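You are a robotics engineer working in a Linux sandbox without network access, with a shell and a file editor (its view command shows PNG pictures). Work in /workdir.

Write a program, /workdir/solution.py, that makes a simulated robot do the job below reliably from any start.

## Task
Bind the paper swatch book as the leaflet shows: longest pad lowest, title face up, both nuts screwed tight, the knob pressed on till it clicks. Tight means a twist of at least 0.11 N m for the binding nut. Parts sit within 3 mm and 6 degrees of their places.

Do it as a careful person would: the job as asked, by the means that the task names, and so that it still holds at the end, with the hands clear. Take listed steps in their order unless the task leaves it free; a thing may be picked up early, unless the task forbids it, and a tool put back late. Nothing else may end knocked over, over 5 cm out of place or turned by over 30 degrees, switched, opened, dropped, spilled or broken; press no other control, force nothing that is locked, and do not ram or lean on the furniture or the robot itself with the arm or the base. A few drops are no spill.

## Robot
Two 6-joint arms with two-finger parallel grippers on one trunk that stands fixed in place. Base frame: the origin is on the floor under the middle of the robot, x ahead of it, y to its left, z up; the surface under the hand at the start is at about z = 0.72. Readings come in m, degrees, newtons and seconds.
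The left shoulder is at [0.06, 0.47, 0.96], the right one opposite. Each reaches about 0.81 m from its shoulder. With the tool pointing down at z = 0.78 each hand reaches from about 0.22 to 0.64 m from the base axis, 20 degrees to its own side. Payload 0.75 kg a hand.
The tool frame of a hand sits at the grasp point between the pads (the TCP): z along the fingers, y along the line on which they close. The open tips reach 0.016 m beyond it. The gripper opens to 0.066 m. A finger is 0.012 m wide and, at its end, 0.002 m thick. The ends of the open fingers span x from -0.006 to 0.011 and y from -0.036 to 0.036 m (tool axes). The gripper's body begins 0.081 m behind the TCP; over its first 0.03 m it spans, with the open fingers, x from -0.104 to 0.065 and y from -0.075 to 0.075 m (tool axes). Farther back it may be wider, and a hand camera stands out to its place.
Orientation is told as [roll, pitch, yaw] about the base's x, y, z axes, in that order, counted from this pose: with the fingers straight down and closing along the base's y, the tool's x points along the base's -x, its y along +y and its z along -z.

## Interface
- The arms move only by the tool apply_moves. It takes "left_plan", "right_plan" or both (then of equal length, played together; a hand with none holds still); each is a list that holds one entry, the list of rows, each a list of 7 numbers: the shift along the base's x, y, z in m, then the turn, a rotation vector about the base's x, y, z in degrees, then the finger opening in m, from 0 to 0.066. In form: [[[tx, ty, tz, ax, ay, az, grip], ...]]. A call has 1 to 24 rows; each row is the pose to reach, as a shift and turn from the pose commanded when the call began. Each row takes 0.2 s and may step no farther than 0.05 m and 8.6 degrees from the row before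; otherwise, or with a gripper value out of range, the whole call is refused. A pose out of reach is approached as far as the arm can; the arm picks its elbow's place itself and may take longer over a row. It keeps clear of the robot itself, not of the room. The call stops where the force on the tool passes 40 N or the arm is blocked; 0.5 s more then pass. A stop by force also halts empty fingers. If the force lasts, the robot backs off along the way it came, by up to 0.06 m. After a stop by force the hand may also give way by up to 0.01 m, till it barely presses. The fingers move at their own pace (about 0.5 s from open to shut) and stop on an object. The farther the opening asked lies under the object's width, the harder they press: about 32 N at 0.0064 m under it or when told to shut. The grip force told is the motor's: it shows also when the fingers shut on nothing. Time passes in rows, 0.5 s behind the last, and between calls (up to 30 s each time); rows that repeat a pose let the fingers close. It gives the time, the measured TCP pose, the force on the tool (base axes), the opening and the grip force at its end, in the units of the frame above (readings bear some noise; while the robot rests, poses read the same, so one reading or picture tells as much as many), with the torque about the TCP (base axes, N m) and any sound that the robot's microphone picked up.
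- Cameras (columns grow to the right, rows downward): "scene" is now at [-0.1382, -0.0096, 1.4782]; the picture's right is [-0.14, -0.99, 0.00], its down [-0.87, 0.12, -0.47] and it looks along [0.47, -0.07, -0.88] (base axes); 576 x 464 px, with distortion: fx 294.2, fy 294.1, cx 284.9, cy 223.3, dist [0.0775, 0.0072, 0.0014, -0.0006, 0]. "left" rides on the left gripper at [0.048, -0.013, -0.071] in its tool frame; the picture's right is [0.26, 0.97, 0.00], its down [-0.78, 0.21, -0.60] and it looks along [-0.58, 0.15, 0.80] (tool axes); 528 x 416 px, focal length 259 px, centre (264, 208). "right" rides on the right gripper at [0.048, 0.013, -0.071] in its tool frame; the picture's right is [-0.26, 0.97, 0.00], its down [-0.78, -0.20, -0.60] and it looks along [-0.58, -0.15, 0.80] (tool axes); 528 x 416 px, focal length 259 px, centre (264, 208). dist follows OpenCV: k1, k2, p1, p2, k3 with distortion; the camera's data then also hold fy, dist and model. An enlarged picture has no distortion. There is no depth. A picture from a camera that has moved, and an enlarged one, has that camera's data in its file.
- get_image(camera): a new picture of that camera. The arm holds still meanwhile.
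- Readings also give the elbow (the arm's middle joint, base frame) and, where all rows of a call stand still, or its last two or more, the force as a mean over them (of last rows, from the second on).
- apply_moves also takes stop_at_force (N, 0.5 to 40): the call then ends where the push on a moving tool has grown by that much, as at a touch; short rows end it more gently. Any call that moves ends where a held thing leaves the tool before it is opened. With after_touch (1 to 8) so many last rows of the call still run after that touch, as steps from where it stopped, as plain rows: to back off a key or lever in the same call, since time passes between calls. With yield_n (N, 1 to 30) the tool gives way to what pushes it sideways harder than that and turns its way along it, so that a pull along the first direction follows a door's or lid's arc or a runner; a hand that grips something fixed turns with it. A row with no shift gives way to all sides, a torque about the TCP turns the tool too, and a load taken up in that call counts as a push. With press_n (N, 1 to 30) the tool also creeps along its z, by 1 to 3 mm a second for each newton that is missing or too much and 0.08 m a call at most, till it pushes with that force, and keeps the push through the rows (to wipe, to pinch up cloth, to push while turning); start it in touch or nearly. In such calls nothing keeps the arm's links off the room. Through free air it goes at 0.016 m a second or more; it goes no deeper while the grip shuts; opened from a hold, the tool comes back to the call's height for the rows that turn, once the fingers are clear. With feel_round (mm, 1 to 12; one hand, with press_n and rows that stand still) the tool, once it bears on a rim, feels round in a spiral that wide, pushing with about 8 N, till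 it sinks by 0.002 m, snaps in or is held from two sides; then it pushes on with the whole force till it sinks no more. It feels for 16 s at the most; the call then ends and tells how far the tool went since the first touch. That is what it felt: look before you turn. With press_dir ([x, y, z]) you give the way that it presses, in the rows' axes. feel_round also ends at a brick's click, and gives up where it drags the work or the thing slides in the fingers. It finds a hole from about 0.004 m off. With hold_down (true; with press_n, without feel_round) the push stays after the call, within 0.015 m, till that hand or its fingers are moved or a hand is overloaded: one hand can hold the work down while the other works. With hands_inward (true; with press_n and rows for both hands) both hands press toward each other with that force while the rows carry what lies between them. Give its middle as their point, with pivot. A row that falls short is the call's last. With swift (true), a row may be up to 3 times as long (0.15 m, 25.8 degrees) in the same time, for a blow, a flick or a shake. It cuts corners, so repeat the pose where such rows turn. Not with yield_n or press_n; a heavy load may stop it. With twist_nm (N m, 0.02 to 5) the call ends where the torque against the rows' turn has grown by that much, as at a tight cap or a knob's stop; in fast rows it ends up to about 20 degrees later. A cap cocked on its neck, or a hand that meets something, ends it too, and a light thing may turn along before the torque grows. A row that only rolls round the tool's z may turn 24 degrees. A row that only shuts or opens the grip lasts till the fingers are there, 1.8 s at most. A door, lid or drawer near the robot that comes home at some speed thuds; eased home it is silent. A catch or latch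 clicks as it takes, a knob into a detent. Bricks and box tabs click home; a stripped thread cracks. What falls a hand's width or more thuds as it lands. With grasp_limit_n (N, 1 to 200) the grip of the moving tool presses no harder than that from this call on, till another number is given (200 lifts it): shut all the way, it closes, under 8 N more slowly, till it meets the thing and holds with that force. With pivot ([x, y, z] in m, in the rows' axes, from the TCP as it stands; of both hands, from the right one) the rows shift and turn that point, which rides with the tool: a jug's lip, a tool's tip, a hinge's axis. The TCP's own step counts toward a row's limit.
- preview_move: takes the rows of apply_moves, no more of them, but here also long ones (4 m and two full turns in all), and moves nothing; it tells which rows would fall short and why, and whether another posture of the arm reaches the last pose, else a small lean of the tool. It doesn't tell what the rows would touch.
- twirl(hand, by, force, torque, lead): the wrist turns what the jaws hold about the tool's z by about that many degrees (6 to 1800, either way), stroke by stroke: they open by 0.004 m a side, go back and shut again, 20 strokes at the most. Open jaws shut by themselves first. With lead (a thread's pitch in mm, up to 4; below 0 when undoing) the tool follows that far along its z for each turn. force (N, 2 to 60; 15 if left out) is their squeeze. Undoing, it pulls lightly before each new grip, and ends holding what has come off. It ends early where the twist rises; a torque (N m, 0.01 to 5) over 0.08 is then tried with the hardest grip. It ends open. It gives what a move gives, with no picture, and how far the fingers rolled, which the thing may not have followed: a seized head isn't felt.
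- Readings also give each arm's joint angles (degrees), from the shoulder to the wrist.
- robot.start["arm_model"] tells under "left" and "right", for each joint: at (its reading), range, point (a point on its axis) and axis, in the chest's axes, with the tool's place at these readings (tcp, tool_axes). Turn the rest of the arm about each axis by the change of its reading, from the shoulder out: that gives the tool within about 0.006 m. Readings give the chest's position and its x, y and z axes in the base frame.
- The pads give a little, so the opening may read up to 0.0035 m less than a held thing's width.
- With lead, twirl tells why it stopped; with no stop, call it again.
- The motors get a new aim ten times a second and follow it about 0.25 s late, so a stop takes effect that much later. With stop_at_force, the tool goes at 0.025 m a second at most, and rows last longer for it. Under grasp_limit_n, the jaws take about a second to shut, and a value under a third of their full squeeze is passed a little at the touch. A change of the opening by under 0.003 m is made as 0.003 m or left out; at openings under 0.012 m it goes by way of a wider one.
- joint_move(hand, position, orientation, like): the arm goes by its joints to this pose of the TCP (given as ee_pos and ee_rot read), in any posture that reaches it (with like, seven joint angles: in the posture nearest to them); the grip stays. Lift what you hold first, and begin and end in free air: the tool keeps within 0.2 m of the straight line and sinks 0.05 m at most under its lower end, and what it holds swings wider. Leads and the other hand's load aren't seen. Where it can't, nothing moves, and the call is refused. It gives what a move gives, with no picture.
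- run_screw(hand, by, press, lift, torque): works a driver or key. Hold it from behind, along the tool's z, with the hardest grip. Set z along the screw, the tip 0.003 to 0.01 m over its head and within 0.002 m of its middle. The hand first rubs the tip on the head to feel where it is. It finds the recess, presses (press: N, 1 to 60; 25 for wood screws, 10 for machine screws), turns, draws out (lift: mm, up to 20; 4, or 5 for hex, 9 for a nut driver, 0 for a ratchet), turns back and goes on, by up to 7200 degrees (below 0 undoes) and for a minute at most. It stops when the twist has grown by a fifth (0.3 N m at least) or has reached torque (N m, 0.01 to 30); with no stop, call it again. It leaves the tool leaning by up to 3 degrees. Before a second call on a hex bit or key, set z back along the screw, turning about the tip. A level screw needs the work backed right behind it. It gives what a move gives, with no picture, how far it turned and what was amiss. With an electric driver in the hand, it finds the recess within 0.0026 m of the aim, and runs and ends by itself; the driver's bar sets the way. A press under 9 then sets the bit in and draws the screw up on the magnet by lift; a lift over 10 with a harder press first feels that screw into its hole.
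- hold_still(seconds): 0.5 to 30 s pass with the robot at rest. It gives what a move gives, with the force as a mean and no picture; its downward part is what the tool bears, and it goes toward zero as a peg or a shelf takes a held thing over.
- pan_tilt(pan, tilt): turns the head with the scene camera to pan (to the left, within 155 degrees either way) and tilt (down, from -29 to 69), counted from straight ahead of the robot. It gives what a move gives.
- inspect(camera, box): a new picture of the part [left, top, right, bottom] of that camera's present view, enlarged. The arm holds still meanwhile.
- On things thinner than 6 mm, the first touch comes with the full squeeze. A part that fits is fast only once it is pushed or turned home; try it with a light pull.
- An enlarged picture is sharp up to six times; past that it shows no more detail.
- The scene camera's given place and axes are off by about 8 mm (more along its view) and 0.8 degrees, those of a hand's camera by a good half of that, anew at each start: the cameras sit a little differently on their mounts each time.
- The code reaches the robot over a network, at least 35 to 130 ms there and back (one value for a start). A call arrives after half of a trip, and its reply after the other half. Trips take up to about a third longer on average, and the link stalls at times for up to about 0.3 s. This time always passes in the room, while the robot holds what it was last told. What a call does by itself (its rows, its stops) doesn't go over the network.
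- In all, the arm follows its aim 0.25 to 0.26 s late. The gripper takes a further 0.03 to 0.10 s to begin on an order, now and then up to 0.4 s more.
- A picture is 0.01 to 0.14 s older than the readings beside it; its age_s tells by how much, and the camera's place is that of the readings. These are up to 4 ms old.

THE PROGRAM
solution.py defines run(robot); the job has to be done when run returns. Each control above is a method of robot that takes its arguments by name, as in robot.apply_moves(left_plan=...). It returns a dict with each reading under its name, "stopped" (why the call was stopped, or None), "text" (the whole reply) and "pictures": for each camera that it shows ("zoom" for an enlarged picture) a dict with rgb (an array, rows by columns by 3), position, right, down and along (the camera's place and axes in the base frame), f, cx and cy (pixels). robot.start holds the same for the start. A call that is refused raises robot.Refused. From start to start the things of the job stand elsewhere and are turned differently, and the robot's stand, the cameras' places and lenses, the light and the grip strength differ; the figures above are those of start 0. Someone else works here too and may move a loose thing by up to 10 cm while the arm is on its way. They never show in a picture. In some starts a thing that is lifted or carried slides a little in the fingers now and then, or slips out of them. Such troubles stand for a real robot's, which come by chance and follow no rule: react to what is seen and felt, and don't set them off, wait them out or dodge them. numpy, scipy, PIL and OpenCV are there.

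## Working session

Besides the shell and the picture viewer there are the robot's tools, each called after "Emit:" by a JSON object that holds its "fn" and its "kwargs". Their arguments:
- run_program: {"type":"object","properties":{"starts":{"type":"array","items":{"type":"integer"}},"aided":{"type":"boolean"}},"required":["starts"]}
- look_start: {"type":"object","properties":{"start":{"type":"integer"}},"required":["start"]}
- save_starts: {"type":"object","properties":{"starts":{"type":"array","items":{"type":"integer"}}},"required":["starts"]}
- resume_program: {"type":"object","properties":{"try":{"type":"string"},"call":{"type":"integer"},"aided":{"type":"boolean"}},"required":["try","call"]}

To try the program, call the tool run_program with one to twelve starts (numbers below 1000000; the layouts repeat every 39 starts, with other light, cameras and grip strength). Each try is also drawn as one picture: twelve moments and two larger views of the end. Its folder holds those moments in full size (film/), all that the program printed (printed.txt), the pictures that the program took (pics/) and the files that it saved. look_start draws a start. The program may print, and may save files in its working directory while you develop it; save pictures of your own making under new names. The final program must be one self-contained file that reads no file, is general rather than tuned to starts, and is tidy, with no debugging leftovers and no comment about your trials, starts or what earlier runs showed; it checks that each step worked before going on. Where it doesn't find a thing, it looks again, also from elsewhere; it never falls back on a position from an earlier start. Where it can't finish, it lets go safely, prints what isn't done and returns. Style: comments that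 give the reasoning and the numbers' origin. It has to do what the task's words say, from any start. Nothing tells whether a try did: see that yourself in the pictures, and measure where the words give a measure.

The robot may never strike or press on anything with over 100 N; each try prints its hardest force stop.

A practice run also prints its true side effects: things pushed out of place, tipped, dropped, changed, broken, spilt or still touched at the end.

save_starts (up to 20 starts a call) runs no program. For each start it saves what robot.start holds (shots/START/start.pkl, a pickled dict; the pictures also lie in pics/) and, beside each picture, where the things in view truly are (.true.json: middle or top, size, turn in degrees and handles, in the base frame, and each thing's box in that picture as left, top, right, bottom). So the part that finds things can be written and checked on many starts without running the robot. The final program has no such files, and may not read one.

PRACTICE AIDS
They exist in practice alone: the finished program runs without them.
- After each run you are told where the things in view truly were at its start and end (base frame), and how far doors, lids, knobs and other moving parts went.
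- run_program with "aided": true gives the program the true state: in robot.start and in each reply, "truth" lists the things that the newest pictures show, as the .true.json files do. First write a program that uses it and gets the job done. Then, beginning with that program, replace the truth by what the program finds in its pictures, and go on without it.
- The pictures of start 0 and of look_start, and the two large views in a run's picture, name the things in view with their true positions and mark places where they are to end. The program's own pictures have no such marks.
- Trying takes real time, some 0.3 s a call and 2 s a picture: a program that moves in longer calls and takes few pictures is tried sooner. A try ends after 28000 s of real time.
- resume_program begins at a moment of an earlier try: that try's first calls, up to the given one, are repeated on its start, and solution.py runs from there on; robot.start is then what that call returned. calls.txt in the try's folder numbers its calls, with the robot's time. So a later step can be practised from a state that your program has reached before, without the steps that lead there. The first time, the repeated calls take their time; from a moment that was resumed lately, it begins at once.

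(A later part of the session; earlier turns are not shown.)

Emit:
{"fn": "run_program", "kwargs": {"starts": [0,1,2,3,4,5,6,7,8,9,10,12], "aided": true}}

```text
start 0: the program ran to its end; ended at 1866 s after 1051 calls; force stops 0; side effects: none; picture: runs/048_start0/film.png
truly, at the start (base frame, m): swatch pad middle [0.341, 0.097, 0.741], turned -90.0 degrees; swatch pad middle [0.337, -0.259, 0.741], turned -90.0 degrees; swatch pad middle [0.333, -0.435, 0.741], turned -90.0 degrees; swatch pad middle [0.329, 0.185, 0.741], turned -90.0 degrees; swatch pad middle [0.325, 0.009, 0.741], turned -90.0 degrees; swatch pad middle [0.321, -0.347, 0.741], turned -90.0 degrees; swatch pad middle [0.503, 0.185, 0.741], turned -90.0 degrees; swatch pad middle [0.507, 0.009, 0.741], turned -90.0 degrees; swatch pad middle [0.511, -0.347, 0.741], turned -90.0 degrees; front cover middle [0.516, -0.259, 0.74], turned -90.0 degrees; spine strip middle [0.52, 0.097, 0.74], turned -90.0 degrees; binding nut middle [0.431, -0.296, 0.735], turned -164.0 degrees; binding nut middle [0.579, -0.422, 0.726], turned 31.0 degrees; pull knob middle [0.478, -0.491, 0.737], turned -32.0 degrees; posted back cover middle [0.39, -0.125, 0.758], turned -90.0 degrees; swatch kit board middle [0.41, -0.125, 0.729], turned -90.0 degrees
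truly, at the end (base frame, m): swatch pad middle [0.404, -0.125, 0.737], turned -90.0 degrees; swatch pad middle [0.408, -0.126, 0.741], turned -90.0 degrees; swatch pad middle [0.412, -0.126, 0.745], turned -90.0 degrees; swatch pad middle [0.416, -0.125, 0.749], turned -90.0 degrees; swatch pad middle [0.42, -0.125, 0.753], turned -90.0 degrees; swatch pad middle [0.424, -0.125, 0.757], turned -90.0 degrees; swatch pad middle [0.428, -0.125, 0.761], turned -90.0 degrees; swatch pad middle [0.432, -0.125, 0.765], turned -91.0 degrees; swatch pad middle [0.436, -0.125, 0.769], turned -91.0 degrees; front cover middle [0.441, -0.124, 0.772], turned -92.0 degrees; spine strip middle [0.463, -0.125, 0.775], turned -91.0 degrees; binding nut middle [0.463, -0.111, 0.783], turned -37.0 degrees; binding nut middle [0.463, -0.141, 0.783], turned -22.0 degrees; pull knob middle [0.316, -0.125, 0.744], turned -29.0 degrees; posted back cover middle [0.389, -0.125, 0.758], turned -90.0 degrees; swatch kit board middle [0.41, -0.125, 0.729], turned -90.0 degrees
truly, parts that move: embossing roller carrier plate slides from 0 (shut) to 250 (open) mm: 0 at the start, 0 to 0 on the way, 0 at the end
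55 STOPPED on purpose: drop of the 142 mm pad
the 142 mm pad is no longer between the fingers; trying again
136 STOPPED on purpose: drop of the 134 mm pad
the 134 mm pad is no longer between the fingers; trying again
170 STOPPED on purpose: drop of the 126 mm pad
the 126 mm pad is no longer between the fingers; trying again
254 STOPPED on purpose: drop of the 110 mm pad
the 110 mm pad is no longer between the fingers; trying again
560 STOPPED on purpose: drop of the first nut
the first nut is no longer between the fingers; trying again
The first nut is down. Twist: 0.08 N m by the motors, 0.18 N m by the grip.
The second nut is down. Twist: 0.22 N m by the motors, 0.18 N m by the grip.
986 STOPPED on purpose: drop of the knob
the knob is no longer between the fingers; trying again
1048 HEARD snap
The swatch book is bound.
cpu 153

start 1: the program ran to its end; ended at 1778 s after 981 calls; force stops 0; side effects: none; picture: runs/048_start1/film.png
truly, at the start (base frame, m): swatch pad middle [0.341, 0.147, 0.741], turned -90.0 degrees; swatch pad middle [0.337, -0.209, 0.741], turned -90.0 degrees; swatch pad middle [0.333, -0.385, 0.741], turned -90.0 degrees; swatch pad middle [0.329, 0.235, 0.741], turned -90.0 degrees; swatch pad middle [0.325, 0.059, 0.741], turned -90.0 degrees; swatch pad middle [0.321, -0.297, 0.741], turned -90.0 degrees; swatch pad middle [0.503, 0.235, 0.741], turned -90.0 degrees; swatch pad middle [0.507, 0.059, 0.741], turned -90.0 degrees; swatch pad middle [0.511, -0.297, 0.741], turned -90.0 degrees; front cover middle [0.516, -0.209, 0.74], turned -90.0 degrees; spine strip middle [0.52, 0.147, 0.74], turned -90.0 degrees; binding nut middle [0.58, 0.118, 0.726], turned 155.0 degrees; binding nut middle [0.497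, -0.08, 0.735], turned -179.0 degrees; pull knob middle [0.579, -0.269, 0.728], turned -6.0 degrees; posted back cover middle [0.39, -0.075, 0.758], turned -90.0 degrees; swatch kit board middle [0.41, -0.075, 0.729], turned -90.0 degrees
truly, at the end (base frame, m): swatch pad middle [0.403, -0.077, 0.737], turned -90.0 degrees; swatch pad middle [0.407, -0.076, 0.741], turned -90.0 degrees; swatch pad middle [0.411, -0.076, 0.745], turned -90.0 degrees; swatch pad middle [0.415, -0.076, 0.749], turned -90.0 degrees; swatch pad middle [0.419, -0.077, 0.752], turned -90.0 degrees; swatch pad middle [0.424, -0.074, 0.756], turned -92.0 degrees; swatch pad middle [0.428, -0.075, 0.76], turned -91.0 degrees; swatch pad middle [0.432, -0.075, 0.764], turned -91.0 degrees; swatch pad middle [0.436, -0.075, 0.768], turned -91.0 degrees; front cover middle [0.441, -0.076, 0.772], turned -91.0 degrees; spine strip middle [0.421, -0.039, 0.753], turned -91.0 degrees; binding nut middle [0.463, -0.061, 0.783], turned 45.0 degrees; binding nut middle [0.496, -0.08, 0.735], turned 173.0 degrees; pull knob middle [0.579, -0.269, 0.728], turned -6.0 degrees; posted back cover middle [0.389, -0.076, 0.758], turned -90.0 degrees; swatch kit board middle [0.409, -0.075, 0.729], turned -90.0 degrees
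truly, parts that move: embossing roller carrier plate slides from 0 (shut) to 250 (open) mm: 0 at the start, 0 to 0 on the way, 0 at the end
57 STOPPED on purpose: drop of the 142 mm pad
the 142 mm pad is no longer between the fingers; trying again
149 STOPPED on purpose: drop of the 126 mm pad
the 126 mm pad is no longer between the fingers; trying again
206 STOPPED on purpose: drop of the 118 mm pad
the 118 mm pad is no longer between the fingers; trying again
331 STOPPED on purpose: drop of the 94 mm pad
the 94 mm pad is no longer between the fingers; trying again
503 STOPPED on purpose: drop of the spine strip
the spine strip is no longer between the fingers; trying again
535 STOPPED on purpose: drop of the first nut
the first nut is no longer between the fingers; trying again
The first nut is down. Twist: 0.16 N m by the motors, 0.16 N m by the grip.
the fingers closed to 0.0 mm on the second nut; trying again
the fingers closed to 0.0 mm on the second nut; trying again
the fingers closed to 0.0 mm on the second nut; trying again
the fingers closed to 0.0 mm on the second nut; trying again
the fingers closed to 0.0 mm on the second nut; trying again
the fingers closed to 0.0 mm on the second nut; trying again
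the fingers closed to 0.0 mm on the second nut; trying again
the fingers closed to 0.0 mm on the second nut; trying again
the fingers closed to 0.0 mm on the second nut; trying again
the fingers closed to 0.0 mm on the second nut; trying again
the fingers closed to 0.0 mm on the second nut; trying again
the fingers closed to 0.0 mm on the second nut; trying again
Stopped: the second nut could not be fitted.
Not done: the second nut is not fitted, the knob is not fitted.
cpu 197

start 2: the program ran to its end; ended at 1863 s after 1045 calls; force stops 0; side effects: none; picture: runs/048_start2/film.png
truly, at the start (base frame, m): swatch pad middle [0.341, 0.147, 0.741], turned -90.0 degrees; swatch pad middle [0.337, -0.209, 0.741], turned -90.0 degrees; swatch pad middle [0.333, -0.385, 0.741], turned -90.0 degrees; swatch pad middle [0.329, 0.235, 0.741], turned -90.0 degrees; swatch pad middle [0.325, 0.059, 0.741], turned -90.0 degrees; swatch pad middle [0.321, -0.297, 0.741], turned -90.0 degrees; swatch pad middle [0.503, 0.235, 0.741], turned -90.0 degrees; swatch pad middle [0.507, 0.059, 0.741], turned -90.0 degrees; swatch pad middle [0.511, -0.297, 0.741], turned -90.0 degrees; front cover middle [0.516, -0.209, 0.74], turned -90.0 degrees; spine strip middle [0.52, 0.147, 0.74], turned -90.0 degrees; binding nut middle [0.444, -0.341, 0.735], turned 75.0 degrees; binding nut middle [0.579, 0.124, 0.726], turned 89.0 degrees; posted back cover middle [0.39, -0.075, 0.758], turned -90.0 degrees; swatch kit board middle [0.41, -0.075, 0.729], turned -90.0 degrees
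truly, at the end (base frame, m): swatch pad middle [0.403, -0.076, 0.737], turned -90.0 degrees; swatch pad middle [0.407, -0.075, 0.741], turned -90.0 degrees; swatch pad middle [0.411, -0.076, 0.745], turned -90.0 degrees; swatch pad middle [0.415, -0.075, 0.749], turned -90.0 degrees; swatch pad middle [0.419, -0.075, 0.753], turned -90.0 degrees; swatch pad middle [0.423, -0.076, 0.757], turned -90.0 degrees; swatch pad middle [0.427, -0.077, 0.761], turned -89.0 degrees; swatch pad middle [0.431, -0.076, 0.765], turned -90.0 degrees; swatch pad middle [0.435, -0.076, 0.769], turned -91.0 degrees; front cover middle [0.44, -0.076, 0.772], turned -90.0 degrees; binding nut middle [0.462, -0.091, 0.783], turned 127.0 degrees; pull knob middle [0.315, -0.076, 0.744], turned 89.0 degrees; posted back cover middle [0.388, -0.076, 0.758], turned -90.0 degrees; swatch kit board middle [0.409, -0.075, 0.729], turned -90.0 degrees
truly, parts that move: embossing roller carrier plate slides from 0 (shut) to 250 (open) mm: 0 at the start, 0 to 0 on the way, 0 at the end
155 STOPPED on purpose: drop of the 126 mm pad
the 126 mm pad is no longer between the fingers; trying again
228 STOPPED on purpose: drop of the 118 mm pad
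the 118 mm pad is no longer between the fingers; trying again
318 STOPPED on purpose: drop of the 102 mm pad
the 102 mm pad is no longer between the fingers; trying again
364 STOPPED on purpose: drop of the 94 mm pad
the 94 mm pad is no longer between the fingers; trying again
513 STOPPED on purpose: drop of the front cover
the front cover is no longer between the fingers; trying again
605 STOPPED on purpose: drop of the spine strip
the right arm was stopped on purpose: drop of the spine strip; trying again
663 STOPPED on purpose: drop of the first nut
the first nut is no longer between the fingers; trying again
The first nut is down. Twist: 0.16 N m by the motors, 0.19 N m by the grip.
847 STOPPED on purpose: drop of the second nut
the second nut is no longer between the fingers; trying again
The second nut is down. Twist: 0.18 N m by the motors, 0.18 N m by the grip.
1042 HEARD snap
The swatch book is bound.
cpu 156

start 3: the program ran to its end; ended at 2576 s after 1448 calls; force stops 0; side effects: none; picture: runs/048_start3/film.png
truly, at the start (base frame, m): swatch pad middle [0.391, 0.197, 0.741], turned -90.0 degrees; swatch pad middle [0.387, -0.159, 0.741], turned -90.0 degrees; swatch pad middle [0.383, -0.335, 0.741], turned -90.0 degrees; swatch pad middle [0.379, 0.285, 0.741], turned -90.0 degrees; swatch pad middle [0.375, 0.109, 0.741], turned -90.0 degrees; swatch pad middle [0.371, -0.247, 0.741], turned -90.0 degrees; swatch pad middle [0.553, 0.285, 0.741], turned -90.0 degrees; swatch pad middle [0.557, 0.109, 0.741], turned -90.0 degrees; swatch pad middle [0.561, -0.247, 0.741], turned -90.0 degrees; front cover middle [0.566, -0.159, 0.74], turned -90.0 degrees; spine strip middle [0.57, 0.197, 0.74], turned -90.0 degrees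; binding nut middle [0.482, -0.11, 0.735], turned 52.0 degrees; binding nut middle [0.516, 0.165, 0.735], turned 178.0 degrees; pull knob middle [0.557, -0.363, 0.737], turned 165.0 degrees; folded blue t-shirt middle [0.34, -0.797, 0.751], turned -89.0 degrees; round stamp middle [0.51, -0.72, 0.736], turned -90.0 degrees
truly, at the end (base frame, m): swatch pad middle [0.456, -0.027, 0.737], turned -89.0 degrees; swatch pad middle [0.46, -0.027, 0.741], turned -89.0 degrees; swatch pad middle [0.464, -0.027, 0.745], turned -89.0 degrees; swatch pad middle [0.472, 0.157, 0.741], turned -92.0 degrees; swatch pad middle [0.472, -0.027, 0.749], turned -89.0 degrees; swatch pad middle [0.476, -0.027, 0.752], turned -89.0 degrees; swatch pad middle [0.48, -0.027, 0.756], turned -89.0 degrees; swatch pad middle [0.484, -0.027, 0.76], turned -89.0 degrees; swatch pad middle [0.488, -0.027, 0.764], turned -89.0 degrees; front cover middle [0.493, -0.027, 0.768], turned -89.0 degrees; spine strip middle [0.515, -0.026, 0.771], turned -89.0 degrees; binding nut middle [0.515, -0.011, 0.783], turned 90.0 degrees; pull knob middle [0.557, -0.363, 0.737], turned 165.0 degrees
truly, parts that move: embossing roller carrier plate slides from 0 (shut) to 250 (open) mm: 0 at the start, 0 to 0 on the way, 0 at the end
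e fingers; trying again
628 STOPPED on purpose: drop of the front cover
the front cover is no longer between the fingers; trying again
the fingers closed to 0.0 mm on the front cover; trying again
737 STOPPED on purpose: drop of the spine strip
the spine strip is no longer between the fingers; trying again
the first nut is not where it was seen; trying again
896 STOPPED on purpose: drop of the first nut
the first nut is no longer between the fingers; trying again
the place for the first nut is not seen; trying again
955 STOPPED in row 18 (right hand): the held thing left the tool; the comm
the first nut is no longer between the fingers; trying again
1119 STOPPED in row 9 (right hand): the held thing left the tool; the comma
the right arm was stopped in row 9 (right hand): the held thing left the tool; the commanded pose is now the measured one; trying again
1144 STOPPED in row 9 (right hand): the held thing left the tool; the comma
the right arm was stopped in row 9 (right hand): the held thing left the tool; the commanded pose is now the measured one; trying again
1165 STOPPED in row 12 (right hand): the held thing left the tool; the comm
the right arm was stopped in row 12 (right hand): the held thing left the tool; the commanded pose is now the measured one; trying again
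1198 STOPPED in row 9 (right hand): the held thing left the tool; the comma
the right arm was stopped in row 9 (right hand): the held thing left the tool; the commanded pose is now the measured one; trying again
1276 STOPPED in row 9 (right hand): the held thing left the tool; the comma
the right arm was stopped in row 9 (right hand): the held thing left the tool; the commanded pose is now the measured one; trying again
1341 STOPPED in row 9 (right hand): the held thing left the tool; the comma
the right arm was stopped in row 9 (right hand): the held thing left the tool; the commanded pose is now the measured one; trying again
1402 STOPPED in row 9 (right hand): the held thing left the tool; the comma
the right arm was stopped in row 9 (right hand): the held thing left the tool; the commanded pose is now the measured one; trying again
1442 STOPPED in row 9 (right hand): the held thing left the tool; the comma
the right arm was stopped in row 9 (right hand): the held thing left the tool; the commanded pose is now the measured one; trying again
Stopped: the first nut could not be fitted.
Not done: the first nut is not fitted, the second nut is not fitted, the knob is not fitted.
cpu 228

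start 4: the program ran to its end; ended at 2201 s after 1129 calls; force stops 0; side effects: none; picture: runs/048_start4/film.png
truly, at the start (base frame, m): swatch pad middle [0.341, 0.147, 0.741], turned -90.0 degrees; swatch pad middle [0.337, -0.209, 0.741], turned -90.0 degrees; swatch pad middle [0.333, -0.385, 0.741], turned -90.0 degrees; swatch pad middle [0.329, 0.235, 0.741], turned -90.0 degrees; swatch pad middle [0.325, 0.059, 0.741], turned -90.0 degrees; swatch pad middle [0.321, -0.297, 0.741], turned -90.0 degrees; swatch pad middle [0.503, 0.235, 0.741], turned -90.0 degrees; swatch pad middle [0.507, 0.059, 0.741], turned -90.0 degrees; swatch pad middle [0.511, -0.297, 0.741], turned -90.0 degrees; front cover middle [0.516, -0.209, 0.74], turned -90.0 degrees; spine strip middle [0.52, 0.147, 0.74], turned -90.0 degrees; binding nut middle [0.576, 0.197, 0.726], turned -23.0 degrees; binding nut middle [0.633, -0.105, 0.726], turned -40.0 degrees; posted back cover middle [0.39, -0.075, 0.758], turned -90.0 degrees; swatch kit board middle [0.41, -0.075, 0.729], turned -90.0 degrees
truly, at the end (base frame, m): swatch pad middle [0.405, -0.075, 0.737], turned -91.0 degrees; swatch pad middle [0.409, -0.075, 0.741], turned -90.0 degrees; swatch pad middle [0.413, -0.075, 0.745], turned -90.0 degrees; swatch pad middle [0.417, -0.075, 0.749], turned -90.0 degrees; swatch pad middle [0.421, -0.075, 0.753], turned -90.0 degrees; swatch pad middle [0.425, -0.074, 0.757], turned -91.0 degrees; swatch pad middle [0.429, -0.075, 0.761], turned -91.0 degrees; swatch pad middle [0.433, -0.076, 0.765], turned -90.0 degrees; swatch pad middle [0.437, -0.075, 0.769], turned -91.0 degrees; front cover middle [0.442, -0.075, 0.772], turned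 -91.0 degrees; spine strip middle [0.464, -0.075, 0.775], turned -91.0 degrees; pull knob middle [0.322, -0.063, 0.743], turned 158.0 degrees; posted back cover middle [0.39, -0.075, 0.758], turned -90.0 degrees; swatch kit board middle [0.41, -0.075, 0.729], turned -90.0 degrees
truly, parts that move: embossing roller carrier plate slides from 0 (shut) to 250 (open) mm: 0 at the start, 0 to 0 on the way, 0 at the end
200 STOPPED on purpose: drop of the 118 mm pad
the 118 mm pad is no longer between the fingers; trying again
260 STOPPED on purpose: drop of the 110 mm pad
the 110 mm pad is no longer between the fingers; trying again
the 102 mm pad does not seem to lie flat in its place; trying again
367 STOPPED on purpose: drop of the 94 mm pad
the 94 mm pad is no longer between the fingers; trying again
437 STOPPED on purpose: drop of the 86 mm pad
the 86 mm pad is no longer between the fingers; trying again
583 STOPPED on purpose: drop of the first nut
the first nut is no longer between the fingers; trying again
The first nut is down. Twist: 0.15 N m by the motors, 0.19 N m by the grip.
800 STOPPED on purpose: drop of the second nut
the second nut is no longer between the fingers; trying again
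The second nut is down. Twist: 0.23 N m by the motors, 0.19 N m by the grip.
971 STOPPED on purpose: drop of the knob
the knob is no longer between the fingers; trying again
Stopped: the knob was not found.
Not done: the knob is not fitted.
cpu 190

start 5: the program ran to its end; ended at 1808 s after 1010 calls; force stops 0; side effects: none; picture: runs/048_start5/film.png
truly, at the start (base frame, m): swatch pad middle [0.341, 0.147, 0.741], turned -90.0 degrees; swatch pad middle [0.337, -0.209, 0.741], turned -90.0 degrees; swatch pad middle [0.333, -0.385, 0.741], turned -90.0 degrees; swatch pad middle [0.329, 0.235, 0.741], turned -90.0 degrees; swatch pad middle [0.325, 0.059, 0.741], turned -90.0 degrees; swatch pad middle [0.321, -0.297, 0.741], turned -90.0 degrees; swatch pad middle [0.503, 0.235, 0.741], turned -90.0 degrees; swatch pad middle [0.507, 0.059, 0.741], turned -90.0 degrees; swatch pad middle [0.511, -0.297, 0.741], turned -90.0 degrees; front cover middle [0.516, -0.209, 0.74], turned -90.0 degrees; spine strip middle [0.52, 0.147, 0.74], turned -90.0 degrees; binding nut middle [0.593, 0.043, 0.726], turned 12.0 degrees; binding nut middle [0.65, -0.186, 0.726], turned -26.0 degrees; pull knob middle [0.41, -0.275, 0.737], turned -95.0 degrees; posted back cover middle [0.39, -0.075, 0.758], turned -90.0 degrees; swatch kit board middle [0.41, -0.075, 0.729], turned -90.0 degrees
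truly, at the end (base frame, m): swatch pad middle [0.406, -0.074, 0.737], turned -91.0 degrees; swatch pad middle [0.41, -0.074, 0.741], turned -91.0 degrees; swatch pad middle [0.414, -0.074, 0.745], turned -91.0 degrees; swatch pad middle [0.418, -0.074, 0.749], turned -91.0 degrees; swatch pad middle [0.422, -0.074, 0.752], turned -91.0 degrees; swatch pad middle [0.425, -0.074, 0.756], turned -90.0 degrees; swatch pad middle [0.429, -0.075, 0.76], turned -90.0 degrees; swatch pad middle [0.433, -0.074, 0.764], turned -90.0 degrees; swatch pad middle [0.438, -0.074, 0.768], turned -90.0 degrees; front cover middle [0.443, -0.074, 0.772], turned -90.0 degrees; spine strip middle [0.465, -0.074, 0.775], turned -90.0 degrees; binding nut middle [0.505, -0.011, 0.737], turned -120.0 degrees; binding nut middle [0.65, -0.186, 0.726], turned -26.0 degrees; pull knob middle [0.41, -0.275, 0.737], turned -95.0 degrees; posted back cover middle [0.391, -0.074, 0.758], turned -90.0 degrees; swatch kit board middle [0.41, -0.075, 0.729], turned -90.0 degrees
truly, parts that move: embossing roller carrier plate slides from 0 (shut) to 250 (open) mm: 0 at the start, 0 to 0 on the way, 0 at the end
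57 STOPPED on purpose: drop of the 142 mm pad
the 142 mm pad is no longer between the fingers; trying again
116 STOPPED on purpose: drop of the 134 mm pad
the 134 mm pad is no longer between the fingers; trying again
178 STOPPED on purpose: drop of the 126 mm pad
the 126 mm pad is no longer between the fingers; trying again
294 STOPPED on purpose: drop of the 118 mm pad
the 118 mm pad is no longer between the fingers; trying again
361 STOPPED on purpose: drop of the 110 mm pad
the 110 mm pad is no longer between the fingers; trying again
391 STOPPED in row 8 (right hand): the held thing left the tool; the comma
the 110 mm pad is no longer between the fingers; trying again
452 STOPPED on purpose: drop of the 102 mm pad
the 102 mm pad is no longer between the fingers; trying again
510 STOPPED on purpose: drop of the 94 mm pad
the 94 mm pad is no longer between the fingers; trying again
the 94 mm pad is not where it was seen; trying again
625 STOPPED on purpose: drop of the 86 mm pad
the 86 mm pad is no longer between the fingers; trying again
753 STOPPED on purpose: drop of the front cover
the right arm was stopped on purpose: drop of the front cover; trying again
851 STOPPED on purpose: drop of the first nut
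the first nut is no longer between the fingers; trying again
Stopped: the first nut was not found.
Not done: the first nut is not fitted, the second nut is not fitted, the knob is not fitted.
cpu 209

start 6: the program ran to its end; ended at 1284 s after 753 calls; force stops 0; side effects: none; picture: runs/048_start6/film.png
truly, at the start (base frame, m): swatch pad middle [0.341, 0.097, 0.741], turned -90.0 degrees; swatch pad middle [0.337, -0.259, 0.741], turned -90.0 degrees; swatch pad middle [0.333, -0.435, 0.741], turned -90.0 degrees; swatch pad middle [0.329, 0.185, 0.741], turned -90.0 degrees; swatch pad middle [0.325, 0.009, 0.741], turned -90.0 degrees; swatch pad middle [0.321, -0.347, 0.741], turned -90.0 degrees; swatch pad middle [0.503, 0.185, 0.741], turned -90.0 degrees; swatch pad middle [0.507, 0.009, 0.741], turned -90.0 degrees; swatch pad middle [0.511, -0.347, 0.741], turned -90.0 degrees; front cover middle [0.516, -0.259, 0.74], turned -90.0 degrees; spine strip middle [0.52, 0.097, 0.74], turned -90.0 degrees; binding nut middle [0.587, 0.009, 0.726], turned -114.0 degrees; binding nut middle [0.58, -0.196, 0.726], turned -124.0 degrees; pull knob middle [0.426, -0.457, 0.737], turned 123.0 degrees; posted back cover middle [0.39, -0.125, 0.758], turned -90.0 degrees; swatch kit board middle [0.41, -0.125, 0.729], turned -90.0 degrees
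truly, at the end (base frame, m): swatch pad middle [0.405, -0.126, 0.737], turned -90.0 degrees; swatch pad middle [0.409, -0.125, 0.741], turned -90.0 degrees; swatch pad middle [0.413, -0.125, 0.745], turned -90.0 degrees; swatch pad middle [0.417, -0.126, 0.749], turned -90.0 degrees; swatch pad middle [0.421, -0.125, 0.752], turned -91.0 degrees; swatch pad middle [0.425, -0.126, 0.756], turned -90.0 degrees; swatch pad middle [0.429, -0.126, 0.76], turned -90.0 degrees; swatch pad middle [0.433, -0.127, 0.764], turned -88.0 degrees; swatch pad middle [0.437, -0.127, 0.768], turned -89.0 degrees; front cover middle [0.442, -0.126, 0.772], turned -89.0 degrees; spine strip middle [0.464, -0.126, 0.775], turned -90.0 degrees; binding nut middle [0.587, 0.009, 0.726], turned -114.0 degrees; binding nut middle [0.694, -0.1, 0.728], turned 17.0 degrees; pull knob middle [0.426, -0.457, 0.737], turned 123.0 degrees; posted back cover middle [0.39, -0.125, 0.758], turned -90.0 degrees; swatch kit board middle [0.41, -0.125, 0.729], turned -90.0 degrees
truly, parts that move: embossing roller carrier plate slides from 0 (shut) to 250 (open) mm: 0 at the start, 0 to 0 on the way, 0 at the end
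55 STOPPED on purpose: drop of the 142 mm pad
the 142 mm pad is no longer between the fingers; trying again
222 STOPPED on purpose: drop of the 118 mm pad
the 118 mm pad is no longer between the fingers; trying again
411 STOPPED on purpose: drop of the 78 mm pad
the 78 mm pad is no longer between the fingers; trying again
473 STOPPED on purpose: drop of the front cover
the front cover is no longer between the fingers; trying again
560 STOPPED on purpose: drop of the spine strip
the spine strip is no longer between the fingers; trying again
595 STOPPED on purpose: drop of the first nut
the first nut is no longer between the fingers; trying again
Stopped: the first nut was not found.
Not done: the first nut is not fitted, the second nut is not fitted, the knob is not fitted.
cpu 132

start 7: the program ran to its end; ended at 1867 s after 1028 calls; force stops 0; side effects: none; picture: runs/048_start7/film.png
truly, at the start (base frame, m): swatch pad middle [0.341, 0.147, 0.741], turned -90.0 degrees; swatch pad middle [0.337, -0.209, 0.741], turned -90.0 degrees; swatch pad middle [0.333, -0.385, 0.741], turned -90.0 degrees; swatch pad middle [0.329, 0.235, 0.741], turned -90.0 degrees; swatch pad middle [0.325, 0.059, 0.741], turned -90.0 degrees; swatch pad middle [0.321, -0.297, 0.741], turned -90.0 degrees; swatch pad middle [0.503, 0.235, 0.741], turned -90.0 degrees; swatch pad middle [0.507, 0.059, 0.741], turned -90.0 degrees; swatch pad middle [0.511, -0.297, 0.741], turned -90.0 degrees; front cover middle [0.516, -0.209, 0.74], turned -90.0 degrees; spine strip middle [0.52, 0.147, 0.74], turned -90.0 degrees; binding nut middle [0.593, -0.136, 0.726], turned 177.0 degrees; binding nut middle [0.576, 0.201, 0.726], turned -105.0 degrees; pull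 knob middle [0.401, -0.137, 0.737], turned -14.0 degrees; posted back cover middle [0.39, -0.075, 0.758], turned -90.0 degrees; swatch kit board middle [0.41, -0.075, 0.729], turned -90.0 degrees
truly, at the end (base frame, m): swatch pad middle [0.406, -0.075, 0.737], turned -90.0 degrees; swatch pad middle [0.409, -0.075, 0.741], turned -90.0 degrees; swatch pad middle [0.413, -0.075, 0.745], turned -91.0 degrees; swatch pad middle [0.418, -0.075, 0.749], turned -90.0 degrees; swatch pad middle [0.422, -0.074, 0.753], turned -91.0 degrees; swatch pad middle [0.425, -0.074, 0.757], turned -91.0 degrees; swatch pad middle [0.43, -0.074, 0.761], turned -91.0 degrees; swatch pad middle [0.434, -0.074, 0.765], turned -91.0 degrees; swatch pad middle [0.438, -0.074, 0.769], turned -91.0 degrees; front cover middle [0.442, -0.074, 0.772], turned -91.0 degrees; binding nut middle [0.465, -0.06, 0.783], turned -169.0 degrees; pull knob middle [0.318, -0.074, 0.744], turned -11.0 degrees; posted back cover middle [0.391, -0.075, 0.758], turned -90.0 degrees; swatch kit board middle [0.41, -0.075, 0.729], turned -90.0 degrees
truly, parts that move: embossing roller carrier plate slides from 0 (shut) to 250 (open) mm: 0 at the start, 0 to 0 on the way, 0 at the end
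155 STOPPED on purpose: drop of the 126 mm pad
the 126 mm pad is no longer between the fingers; trying again
208 STOPPED on purpose: drop of the 118 mm pad
the 118 mm pad is no longer between the fingers; trying again
287 STOPPED on purpose: drop of the 110 mm pad
the 110 mm pad is no longer between the fingers; trying again
436 STOPPED on purpose: drop of the 94 mm pad
the 94 mm pad is no longer between the fingers; trying again
542 STOPPED on purpose: drop of the 78 mm pad
the 78 mm pad is no longer between the fingers; trying again
608 STOPPED on purpose: drop of the front cover
the right arm was stopped on purpose: drop of the front cover; trying again
612 STOPPED in row 12 (right hand): the held thing left the tool; the comm
the front cover is no longer between the fingers; trying again
The first nut is down. Twist: 0.20 N m by the motors, 0.18 N m by the grip.
The second nut is down. Twist: 0.15 N m by the motors, 0.18 N m by the grip.
1025 HEARD snap
The swatch book is bound.
cpu 183

start 8: the program ran to its end; ended at 1207 s after 694 calls; force stops 0; side effects: none; picture: runs/048_start8/film.png
truly, at the start (base frame, m): swatch pad middle [0.341, 0.147, 0.741], turned -90.0 degrees; swatch pad middle [0.337, -0.209, 0.741], turned -90.0 degrees; swatch pad middle [0.333, -0.385, 0.741], turned -90.0 degrees; swatch pad middle [0.329, 0.235, 0.741], turned -90.0 degrees; swatch pad middle [0.325, 0.059, 0.741], turned -90.0 degrees; swatch pad middle [0.321, -0.297, 0.741], turned -90.0 degrees; swatch pad middle [0.503, 0.235, 0.741], turned -90.0 degrees; swatch pad middle [0.507, 0.059, 0.741], turned -90.0 degrees; swatch pad middle [0.511, -0.297, 0.741], turned -90.0 degrees; front cover middle [0.516, -0.209, 0.74], turned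 -90.0 degrees; spine strip middle [0.52, 0.147, 0.74], turned -90.0 degrees; binding nut middle [0.585, 0.109, 0.726], turned -94.0 degrees; binding nut middle [0.415, -0.143, 0.735], turned -150.0 degrees; pull knob middle [0.575, -0.057, 0.728], turned -138.0 degrees; posted back cover middle [0.39, -0.075, 0.758], turned -90.0 degrees; swatch kit board middle [0.41, -0.075, 0.729], turned -90.0 degrees
truly, at the end (base frame, m): swatch pad middle [0.406, -0.074, 0.737], turned -90.0 degrees; swatch pad middle [0.41, -0.074, 0.741], turned -90.0 degrees; swatch pad middle [0.414, -0.074, 0.745], turned -90.0 degrees; swatch pad middle [0.418, -0.073, 0.749], turned -90.0 degrees; swatch pad middle [0.422, -0.073, 0.752], turned -91.0 degrees; swatch pad middle [0.426, -0.073, 0.756], turned -91.0 degrees; swatch pad middle [0.43, -0.075, 0.76], turned -90.0 degrees; swatch pad middle [0.434, -0.074, 0.764], turned -90.0 degrees; swatch pad middle [0.438, -0.074, 0.768], turned -90.0 degrees; front cover middle [0.442, -0.074, 0.772], turned -90.0 degrees; spine strip middle [0.465, -0.074, 0.775], turned -90.0 degrees; binding nut middle [0.442, -0.009, 0.737], turned 8.0 degrees; binding nut middle [0.415, -0.143, 0.735], turned -150.0 degrees; pull knob middle [0.575, -0.057, 0.728], turned -138.0 degrees; posted back cover middle [0.391, -0.074, 0.758], turned -90.0 degrees; swatch kit board middle [0.41, -0.075, 0.729], turned -90.0 degrees
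truly, parts that move: embossing roller carrier plate slides from 0 (shut) to 250 (open) mm: 0 at the start, 0 to 0 on the way, 0 at the end
65 STOPPED on purpose: drop of the 142 mm pad
the left arm was stopped on purpose: drop of the 142 mm pad; trying again
142 STOPPED on purpose: drop of the 134 mm pad
the 134 mm pad is no longer between the fingers; trying again
311 STOPPED on purpose: drop of the 94 mm pad
the 94 mm pad is no longer between the fingers; trying again
442 STOPPED on purpose: drop of the 78 mm pad
the 78 mm pad is no longer between the fingers; trying again
542 STOPPED on purpose: drop of the first nut
the first nut is no longer between the fingers; trying again
Stopped: the first nut was not found.
Not done: the first nut is not fitted, the second nut is not fitted, the knob is not fitted.
cpu 144

start 9: the program ran to its end; ended at 825 s after 519 calls; force stops 1, the hardest at 40 N; side effects: none; picture: runs/048_start9/film.png
truly, at the start (base frame, m): swatch pad middle [0.391, 0.097, 0.741], turned -90.0 degrees; swatch pad middle [0.387, -0.259, 0.741], turned -90.0 degrees; swatch pad middle [0.383, -0.435, 0.741], turned -90.0 degrees; swatch pad middle [0.379, 0.185, 0.741], turned -90.0 degrees; swatch pad middle [0.375, 0.009, 0.741], turned -90.0 degrees; swatch pad middle [0.371, -0.347, 0.741], turned -90.0 degrees; swatch pad middle [0.553, 0.185, 0.741], turned -90.0 degrees; swatch pad middle [0.557, 0.009, 0.741], turned -90.0 degrees; swatch pad middle [0.561, -0.347, 0.741], turned -90.0 degrees; front cover middle [0.566, -0.259, 0.74], turned -90.0 degrees; spine strip middle [0.57, 0.097, 0.74], turned -90.0 degrees; binding nut middle [0.569, -0.163, 0.735], turned -81.0 degrees; binding nut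 middle [0.564, -0.044, 0.735], turned 111.0 degrees; posted back cover middle [0.44, -0.125, 0.758], turned -90.0 degrees; swatch kit board middle [0.46, -0.125, 0.729], turned -90.0 degrees
truly, at the end (base frame, m): swatch pad middle [0.457, -0.12, 0.737], turned -90.0 degrees; swatch pad middle [0.461, -0.119, 0.741], turned -90.0 degrees; swatch pad middle [0.465, -0.119, 0.745], turned -91.0 degrees; swatch pad middle [0.469, -0.12, 0.749], turned -89.0 degrees; swatch pad middle [0.481, -0.12, 0.761], turned -91.0 degrees; swatch pad middle [0.485, -0.12, 0.765], turned -90.0 degrees; swatch pad middle [0.491, -0.185, 0.731], turned 90.0 degrees; spine strip middle [0.571, 0.101, 0.74], turned -90.0 degrees; binding nut middle [0.57, -0.158, 0.735], turned -81.0 degrees; binding nut middle [0.565, -0.039, 0.735], turned 111.0 degrees; posted back cover middle [0.442, -0.12, 0.758], turned -90.0 degrees; swatch kit board middle [0.461, -0.12, 0.729], turned -90.0 degrees
truly, parts that move: embossing roller carrier plate slides from 0 (shut) to 250 (open) mm: 0 at the start, 0 to 0 on the way, 0 at the end
70 STOPPED in row 5 (left hand): the force on the tool passed its limit a
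the left arm was stopped in row 5 (left hand): the force on the tool passed its limit at 40 N (the readings are from after the stop); the commanded pose is now the measured one; trying again
the 142 mm pad is no longer between the fingers; trying again
195 STOPPED in row 4 (right hand): the held thing left the tool; the comma
the 126 mm pad is no longer between the fingers; trying again
232 STOPPED on purpose: drop of the 126 mm pad
the 126 mm pad is no longer between the fingers; trying again
321 STOPPED on purpose: drop of the 110 mm pad
the 110 mm pad is no longer between the fingers; trying again
474 STOPPED on purpose: drop of the 78 mm pad
the 78 mm pad is no longer between the fingers; trying again
the fingers closed to 0.0 mm on the 78 mm pad; trying again
Stopped: no way found to bring the 78 mm pad to its place.
Not done: the 78 mm pad is not fitted, the front cover is not fitted, the spine strip is not fitted, the first nut is not fitted, the second nut is not fitted, the knob is not fitted.
cpu 111

start 10: the program ran to its end; ended at 1134 s after 708 calls; force stops 0; side effects: none; picture: runs/048_start10/film.png
truly, at the start (base frame, m): swatch pad middle [0.341, 0.047, 0.741], turned -90.0 degrees; swatch pad middle [0.337, -0.309, 0.741], turned -90.0 degrees; swatch pad middle [0.333, -0.485, 0.741], turned -90.0 degrees; swatch pad middle [0.329, 0.135, 0.741], turned -90.0 degrees; swatch pad middle [0.325, -0.041, 0.741], turned -90.0 degrees; swatch pad middle [0.321, -0.397, 0.741], turned -90.0 degrees; swatch pad middle [0.503, 0.135, 0.741], turned -90.0 degrees; swatch pad middle [0.507, -0.041, 0.741], turned -90.0 degrees; swatch pad middle [0.511, -0.397, 0.741], turned -90.0 degrees; front cover middle [0.516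, -0.309, 0.74], turned -90.0 degrees; spine strip middle [0.52, 0.047, 0.74], turned -90.0 degrees; binding nut middle [0.614, -0.121, 0.726], turned -66.0 degrees; binding nut middle [0.591, -0.067, 0.726], turned -107.0 degrees; pull knob middle [0.513, -0.54, 0.737], turned -42.0 degrees; posted back cover middle [0.39, -0.175, 0.758], turned -90.0 degrees; swatch kit board middle [0.41, -0.175, 0.729], turned -90.0 degrees
truly, at the end (base frame, m): swatch pad middle [0.406, -0.174, 0.737], turned -90.0 degrees; swatch pad middle [0.41, -0.174, 0.741], turned -90.0 degrees; swatch pad middle [0.414, -0.173, 0.745], turned -90.0 degrees; swatch pad middle [0.418, -0.175, 0.749], turned -90.0 degrees; swatch pad middle [0.422, -0.174, 0.752], turned -90.0 degrees; swatch pad middle [0.426, -0.174, 0.756], turned -90.0 degrees; swatch pad middle [0.43, -0.174, 0.76], turned -90.0 degrees; swatch pad middle [0.434, -0.175, 0.764], turned -90.0 degrees; swatch pad middle [0.438, -0.174, 0.768], turned -91.0 degrees; front cover middle [0.443, -0.174, 0.772], turned -90.0 degrees; spine strip middle [0.465, -0.174, 0.775], turned -90.0 degrees; binding nut middle [0.614, -0.121, 0.726], turned -66.0 degrees; binding nut middle [0.458, -0.108, 0.737], turned -178.0 degrees; posted back cover middle [0.391, -0.174, 0.758], turned -90.0 degrees; swatch kit board middle [0.41, -0.175, 0.729], turned -90.0 degrees
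truly, parts that move: embossing roller carrier plate slides from 0 (shut) to 250 (open) mm: 0 at the start, 0 to 0 on the way, 0 at the end
106 STOPPED on purpose: drop of the 134 mm pad
the 134 mm pad is no longer between the fingers; trying again
276 STOPPED on purpose: drop of the 102 mm pad
the 102 mm pad is no longer between the fingers; trying again
326 STOPPED on purpose: drop of the 94 mm pad
the 94 mm pad is no longer between the fingers; trying again
the front cover does not seem to lie flat in its place; trying again
562 STOPPED on purpose: drop of the first nut
the first nut is no longer between the fingers; trying again
Stopped: the first nut was not found.
Not done: the first nut is not fitted, the second nut is not fitted, the knob is not fitted.
cpu 130

start 12: the program ran to its end; ended at 3385 s after 1717 calls; force stops 0; side effects: none; picture: runs/048_start12/film.png
truly, at the start (base frame, m): swatch pad middle [0.341, 0.147, 0.741], turned -90.0 degrees; swatch pad middle [0.337, -0.209, 0.741], turned -90.0 degrees; swatch pad middle [0.333, -0.385, 0.741], turned -90.0 degrees; swatch pad middle [0.329, 0.235, 0.741], turned -90.0 degrees; swatch pad middle [0.325, 0.059, 0.741], turned -90.0 degrees; swatch pad middle [0.321, -0.297, 0.741], turned -90.0 degrees; swatch pad middle [0.503, 0.235, 0.741], turned -90.0 degrees; swatch pad middle [0.507, 0.059, 0.741], turned -90.0 degrees; swatch pad middle [0.511, -0.297, 0.741], turned -90.0 degrees; front cover middle [0.516, -0.209, 0.74], turned -90.0 degrees; spine strip middle [0.52, 0.147, 0.74], turned -90.0 degrees; binding nut middle [0.498, 0.314, 0.726], turned -177.0 degrees; binding nut middle [0.473, 0.108, 0.735], turned 38.0 degrees; pull knob middle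 [0.577, -0.07, 0.728], turned -162.0 degrees; posted back cover middle [0.39, -0.075, 0.758], turned -90.0 degrees; swatch kit board middle [0.41, -0.075, 0.729], turned -90.0 degrees
truly, at the end (base frame, m): swatch pad middle [0.405, -0.074, 0.737], turned -91.0 degrees; swatch pad middle [0.409, -0.076, 0.741], turned -89.0 degrees; swatch pad middle [0.413, -0.074, 0.745], turned -91.0 degrees; swatch pad middle [0.417, -0.074, 0.749], turned -91.0 degrees; swatch pad middle [0.421, -0.075, 0.753], turned -90.0 degrees; swatch pad middle [0.424, -0.075, 0.757], turned -91.0 degrees; swatch pad middle [0.428, -0.075, 0.761], turned -90.0 degrees; swatch pad middle [0.432, -0.075, 0.765], turned -90.0 degrees; swatch pad middle [0.437, -0.074, 0.769], turned -91.0 degrees; front cover middle [0.442, -0.074, 0.772], turned -92.0 degrees; spine strip middle [0.464, -0.075, 0.775], turned -92.0 degrees; binding nut middle [0.464, -0.06, 0.783], turned 25.0 degrees; binding nut middle [0.464, -0.09, 0.783], turned 40.0 degrees; pull knob middle [0.499, -0.065, 0.737], turned 34.0 degrees; posted back cover middle [0.39, -0.075, 0.758], turned -90.0 degrees; swatch kit board middle [0.41, -0.075, 0.729], turned -90.0 degrees
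truly, parts that move: embossing roller carrier plate slides from 0 (shut) to 250 (open) mm: 0 at the start, 0 to 0 on the way, 0 at the end
83 STOPPED on purpose: drop of the 142 mm pad
the 142 mm pad is no longer between the fingers; trying again
141 STOPPED on purpose: drop of the 134 mm pad
the 134 mm pad is no longer between the fingers; trying again
201 STOPPED on purpose: drop of the 126 mm pad
the 126 mm pad is no longer between the fingers; trying again
the fingers closed to 0.6 mm on the 126 mm pad; trying again
357 STOPPED on purpose: drop of the 110 mm pad
the 110 mm pad is no longer between the fingers; trying again
578 STOPPED on purpose: drop of the spine strip
the spine strip is no longer between the fingers; trying again
632 STOPPED on purpose: drop of the first nut
the first nut is no longer between the fingers; trying again
The first nut is down. Twist: 0.11 N m by the motors, 0.15 N m by the grip.
871 STOPPED on purpose: drop of the second nut
the second nut is no longer between the fingers; trying again
The second nut is down. Twist: 0.22 N m by the motors, 0.15 N m by the grip.
1034 STOPPED on purpose: drop of the knob
the knob is no longer between the fingers; trying again
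the knob is not where it was seen; trying again
the knob is not where it was seen; trying again
the knob is not where it was seen; trying again
the knob is not where it was seen; trying again
the knob is not where it was seen; trying again
the knob is not where it was seen; trying again
the knob is not where it was seen; trying again
the knob is not where it was seen; trying again
the knob is not where it was seen; trying again
the knob is not where it was seen; trying again
Stopped: the knob was not found.
Not done: the knob is not fitted.
cpu 265
```

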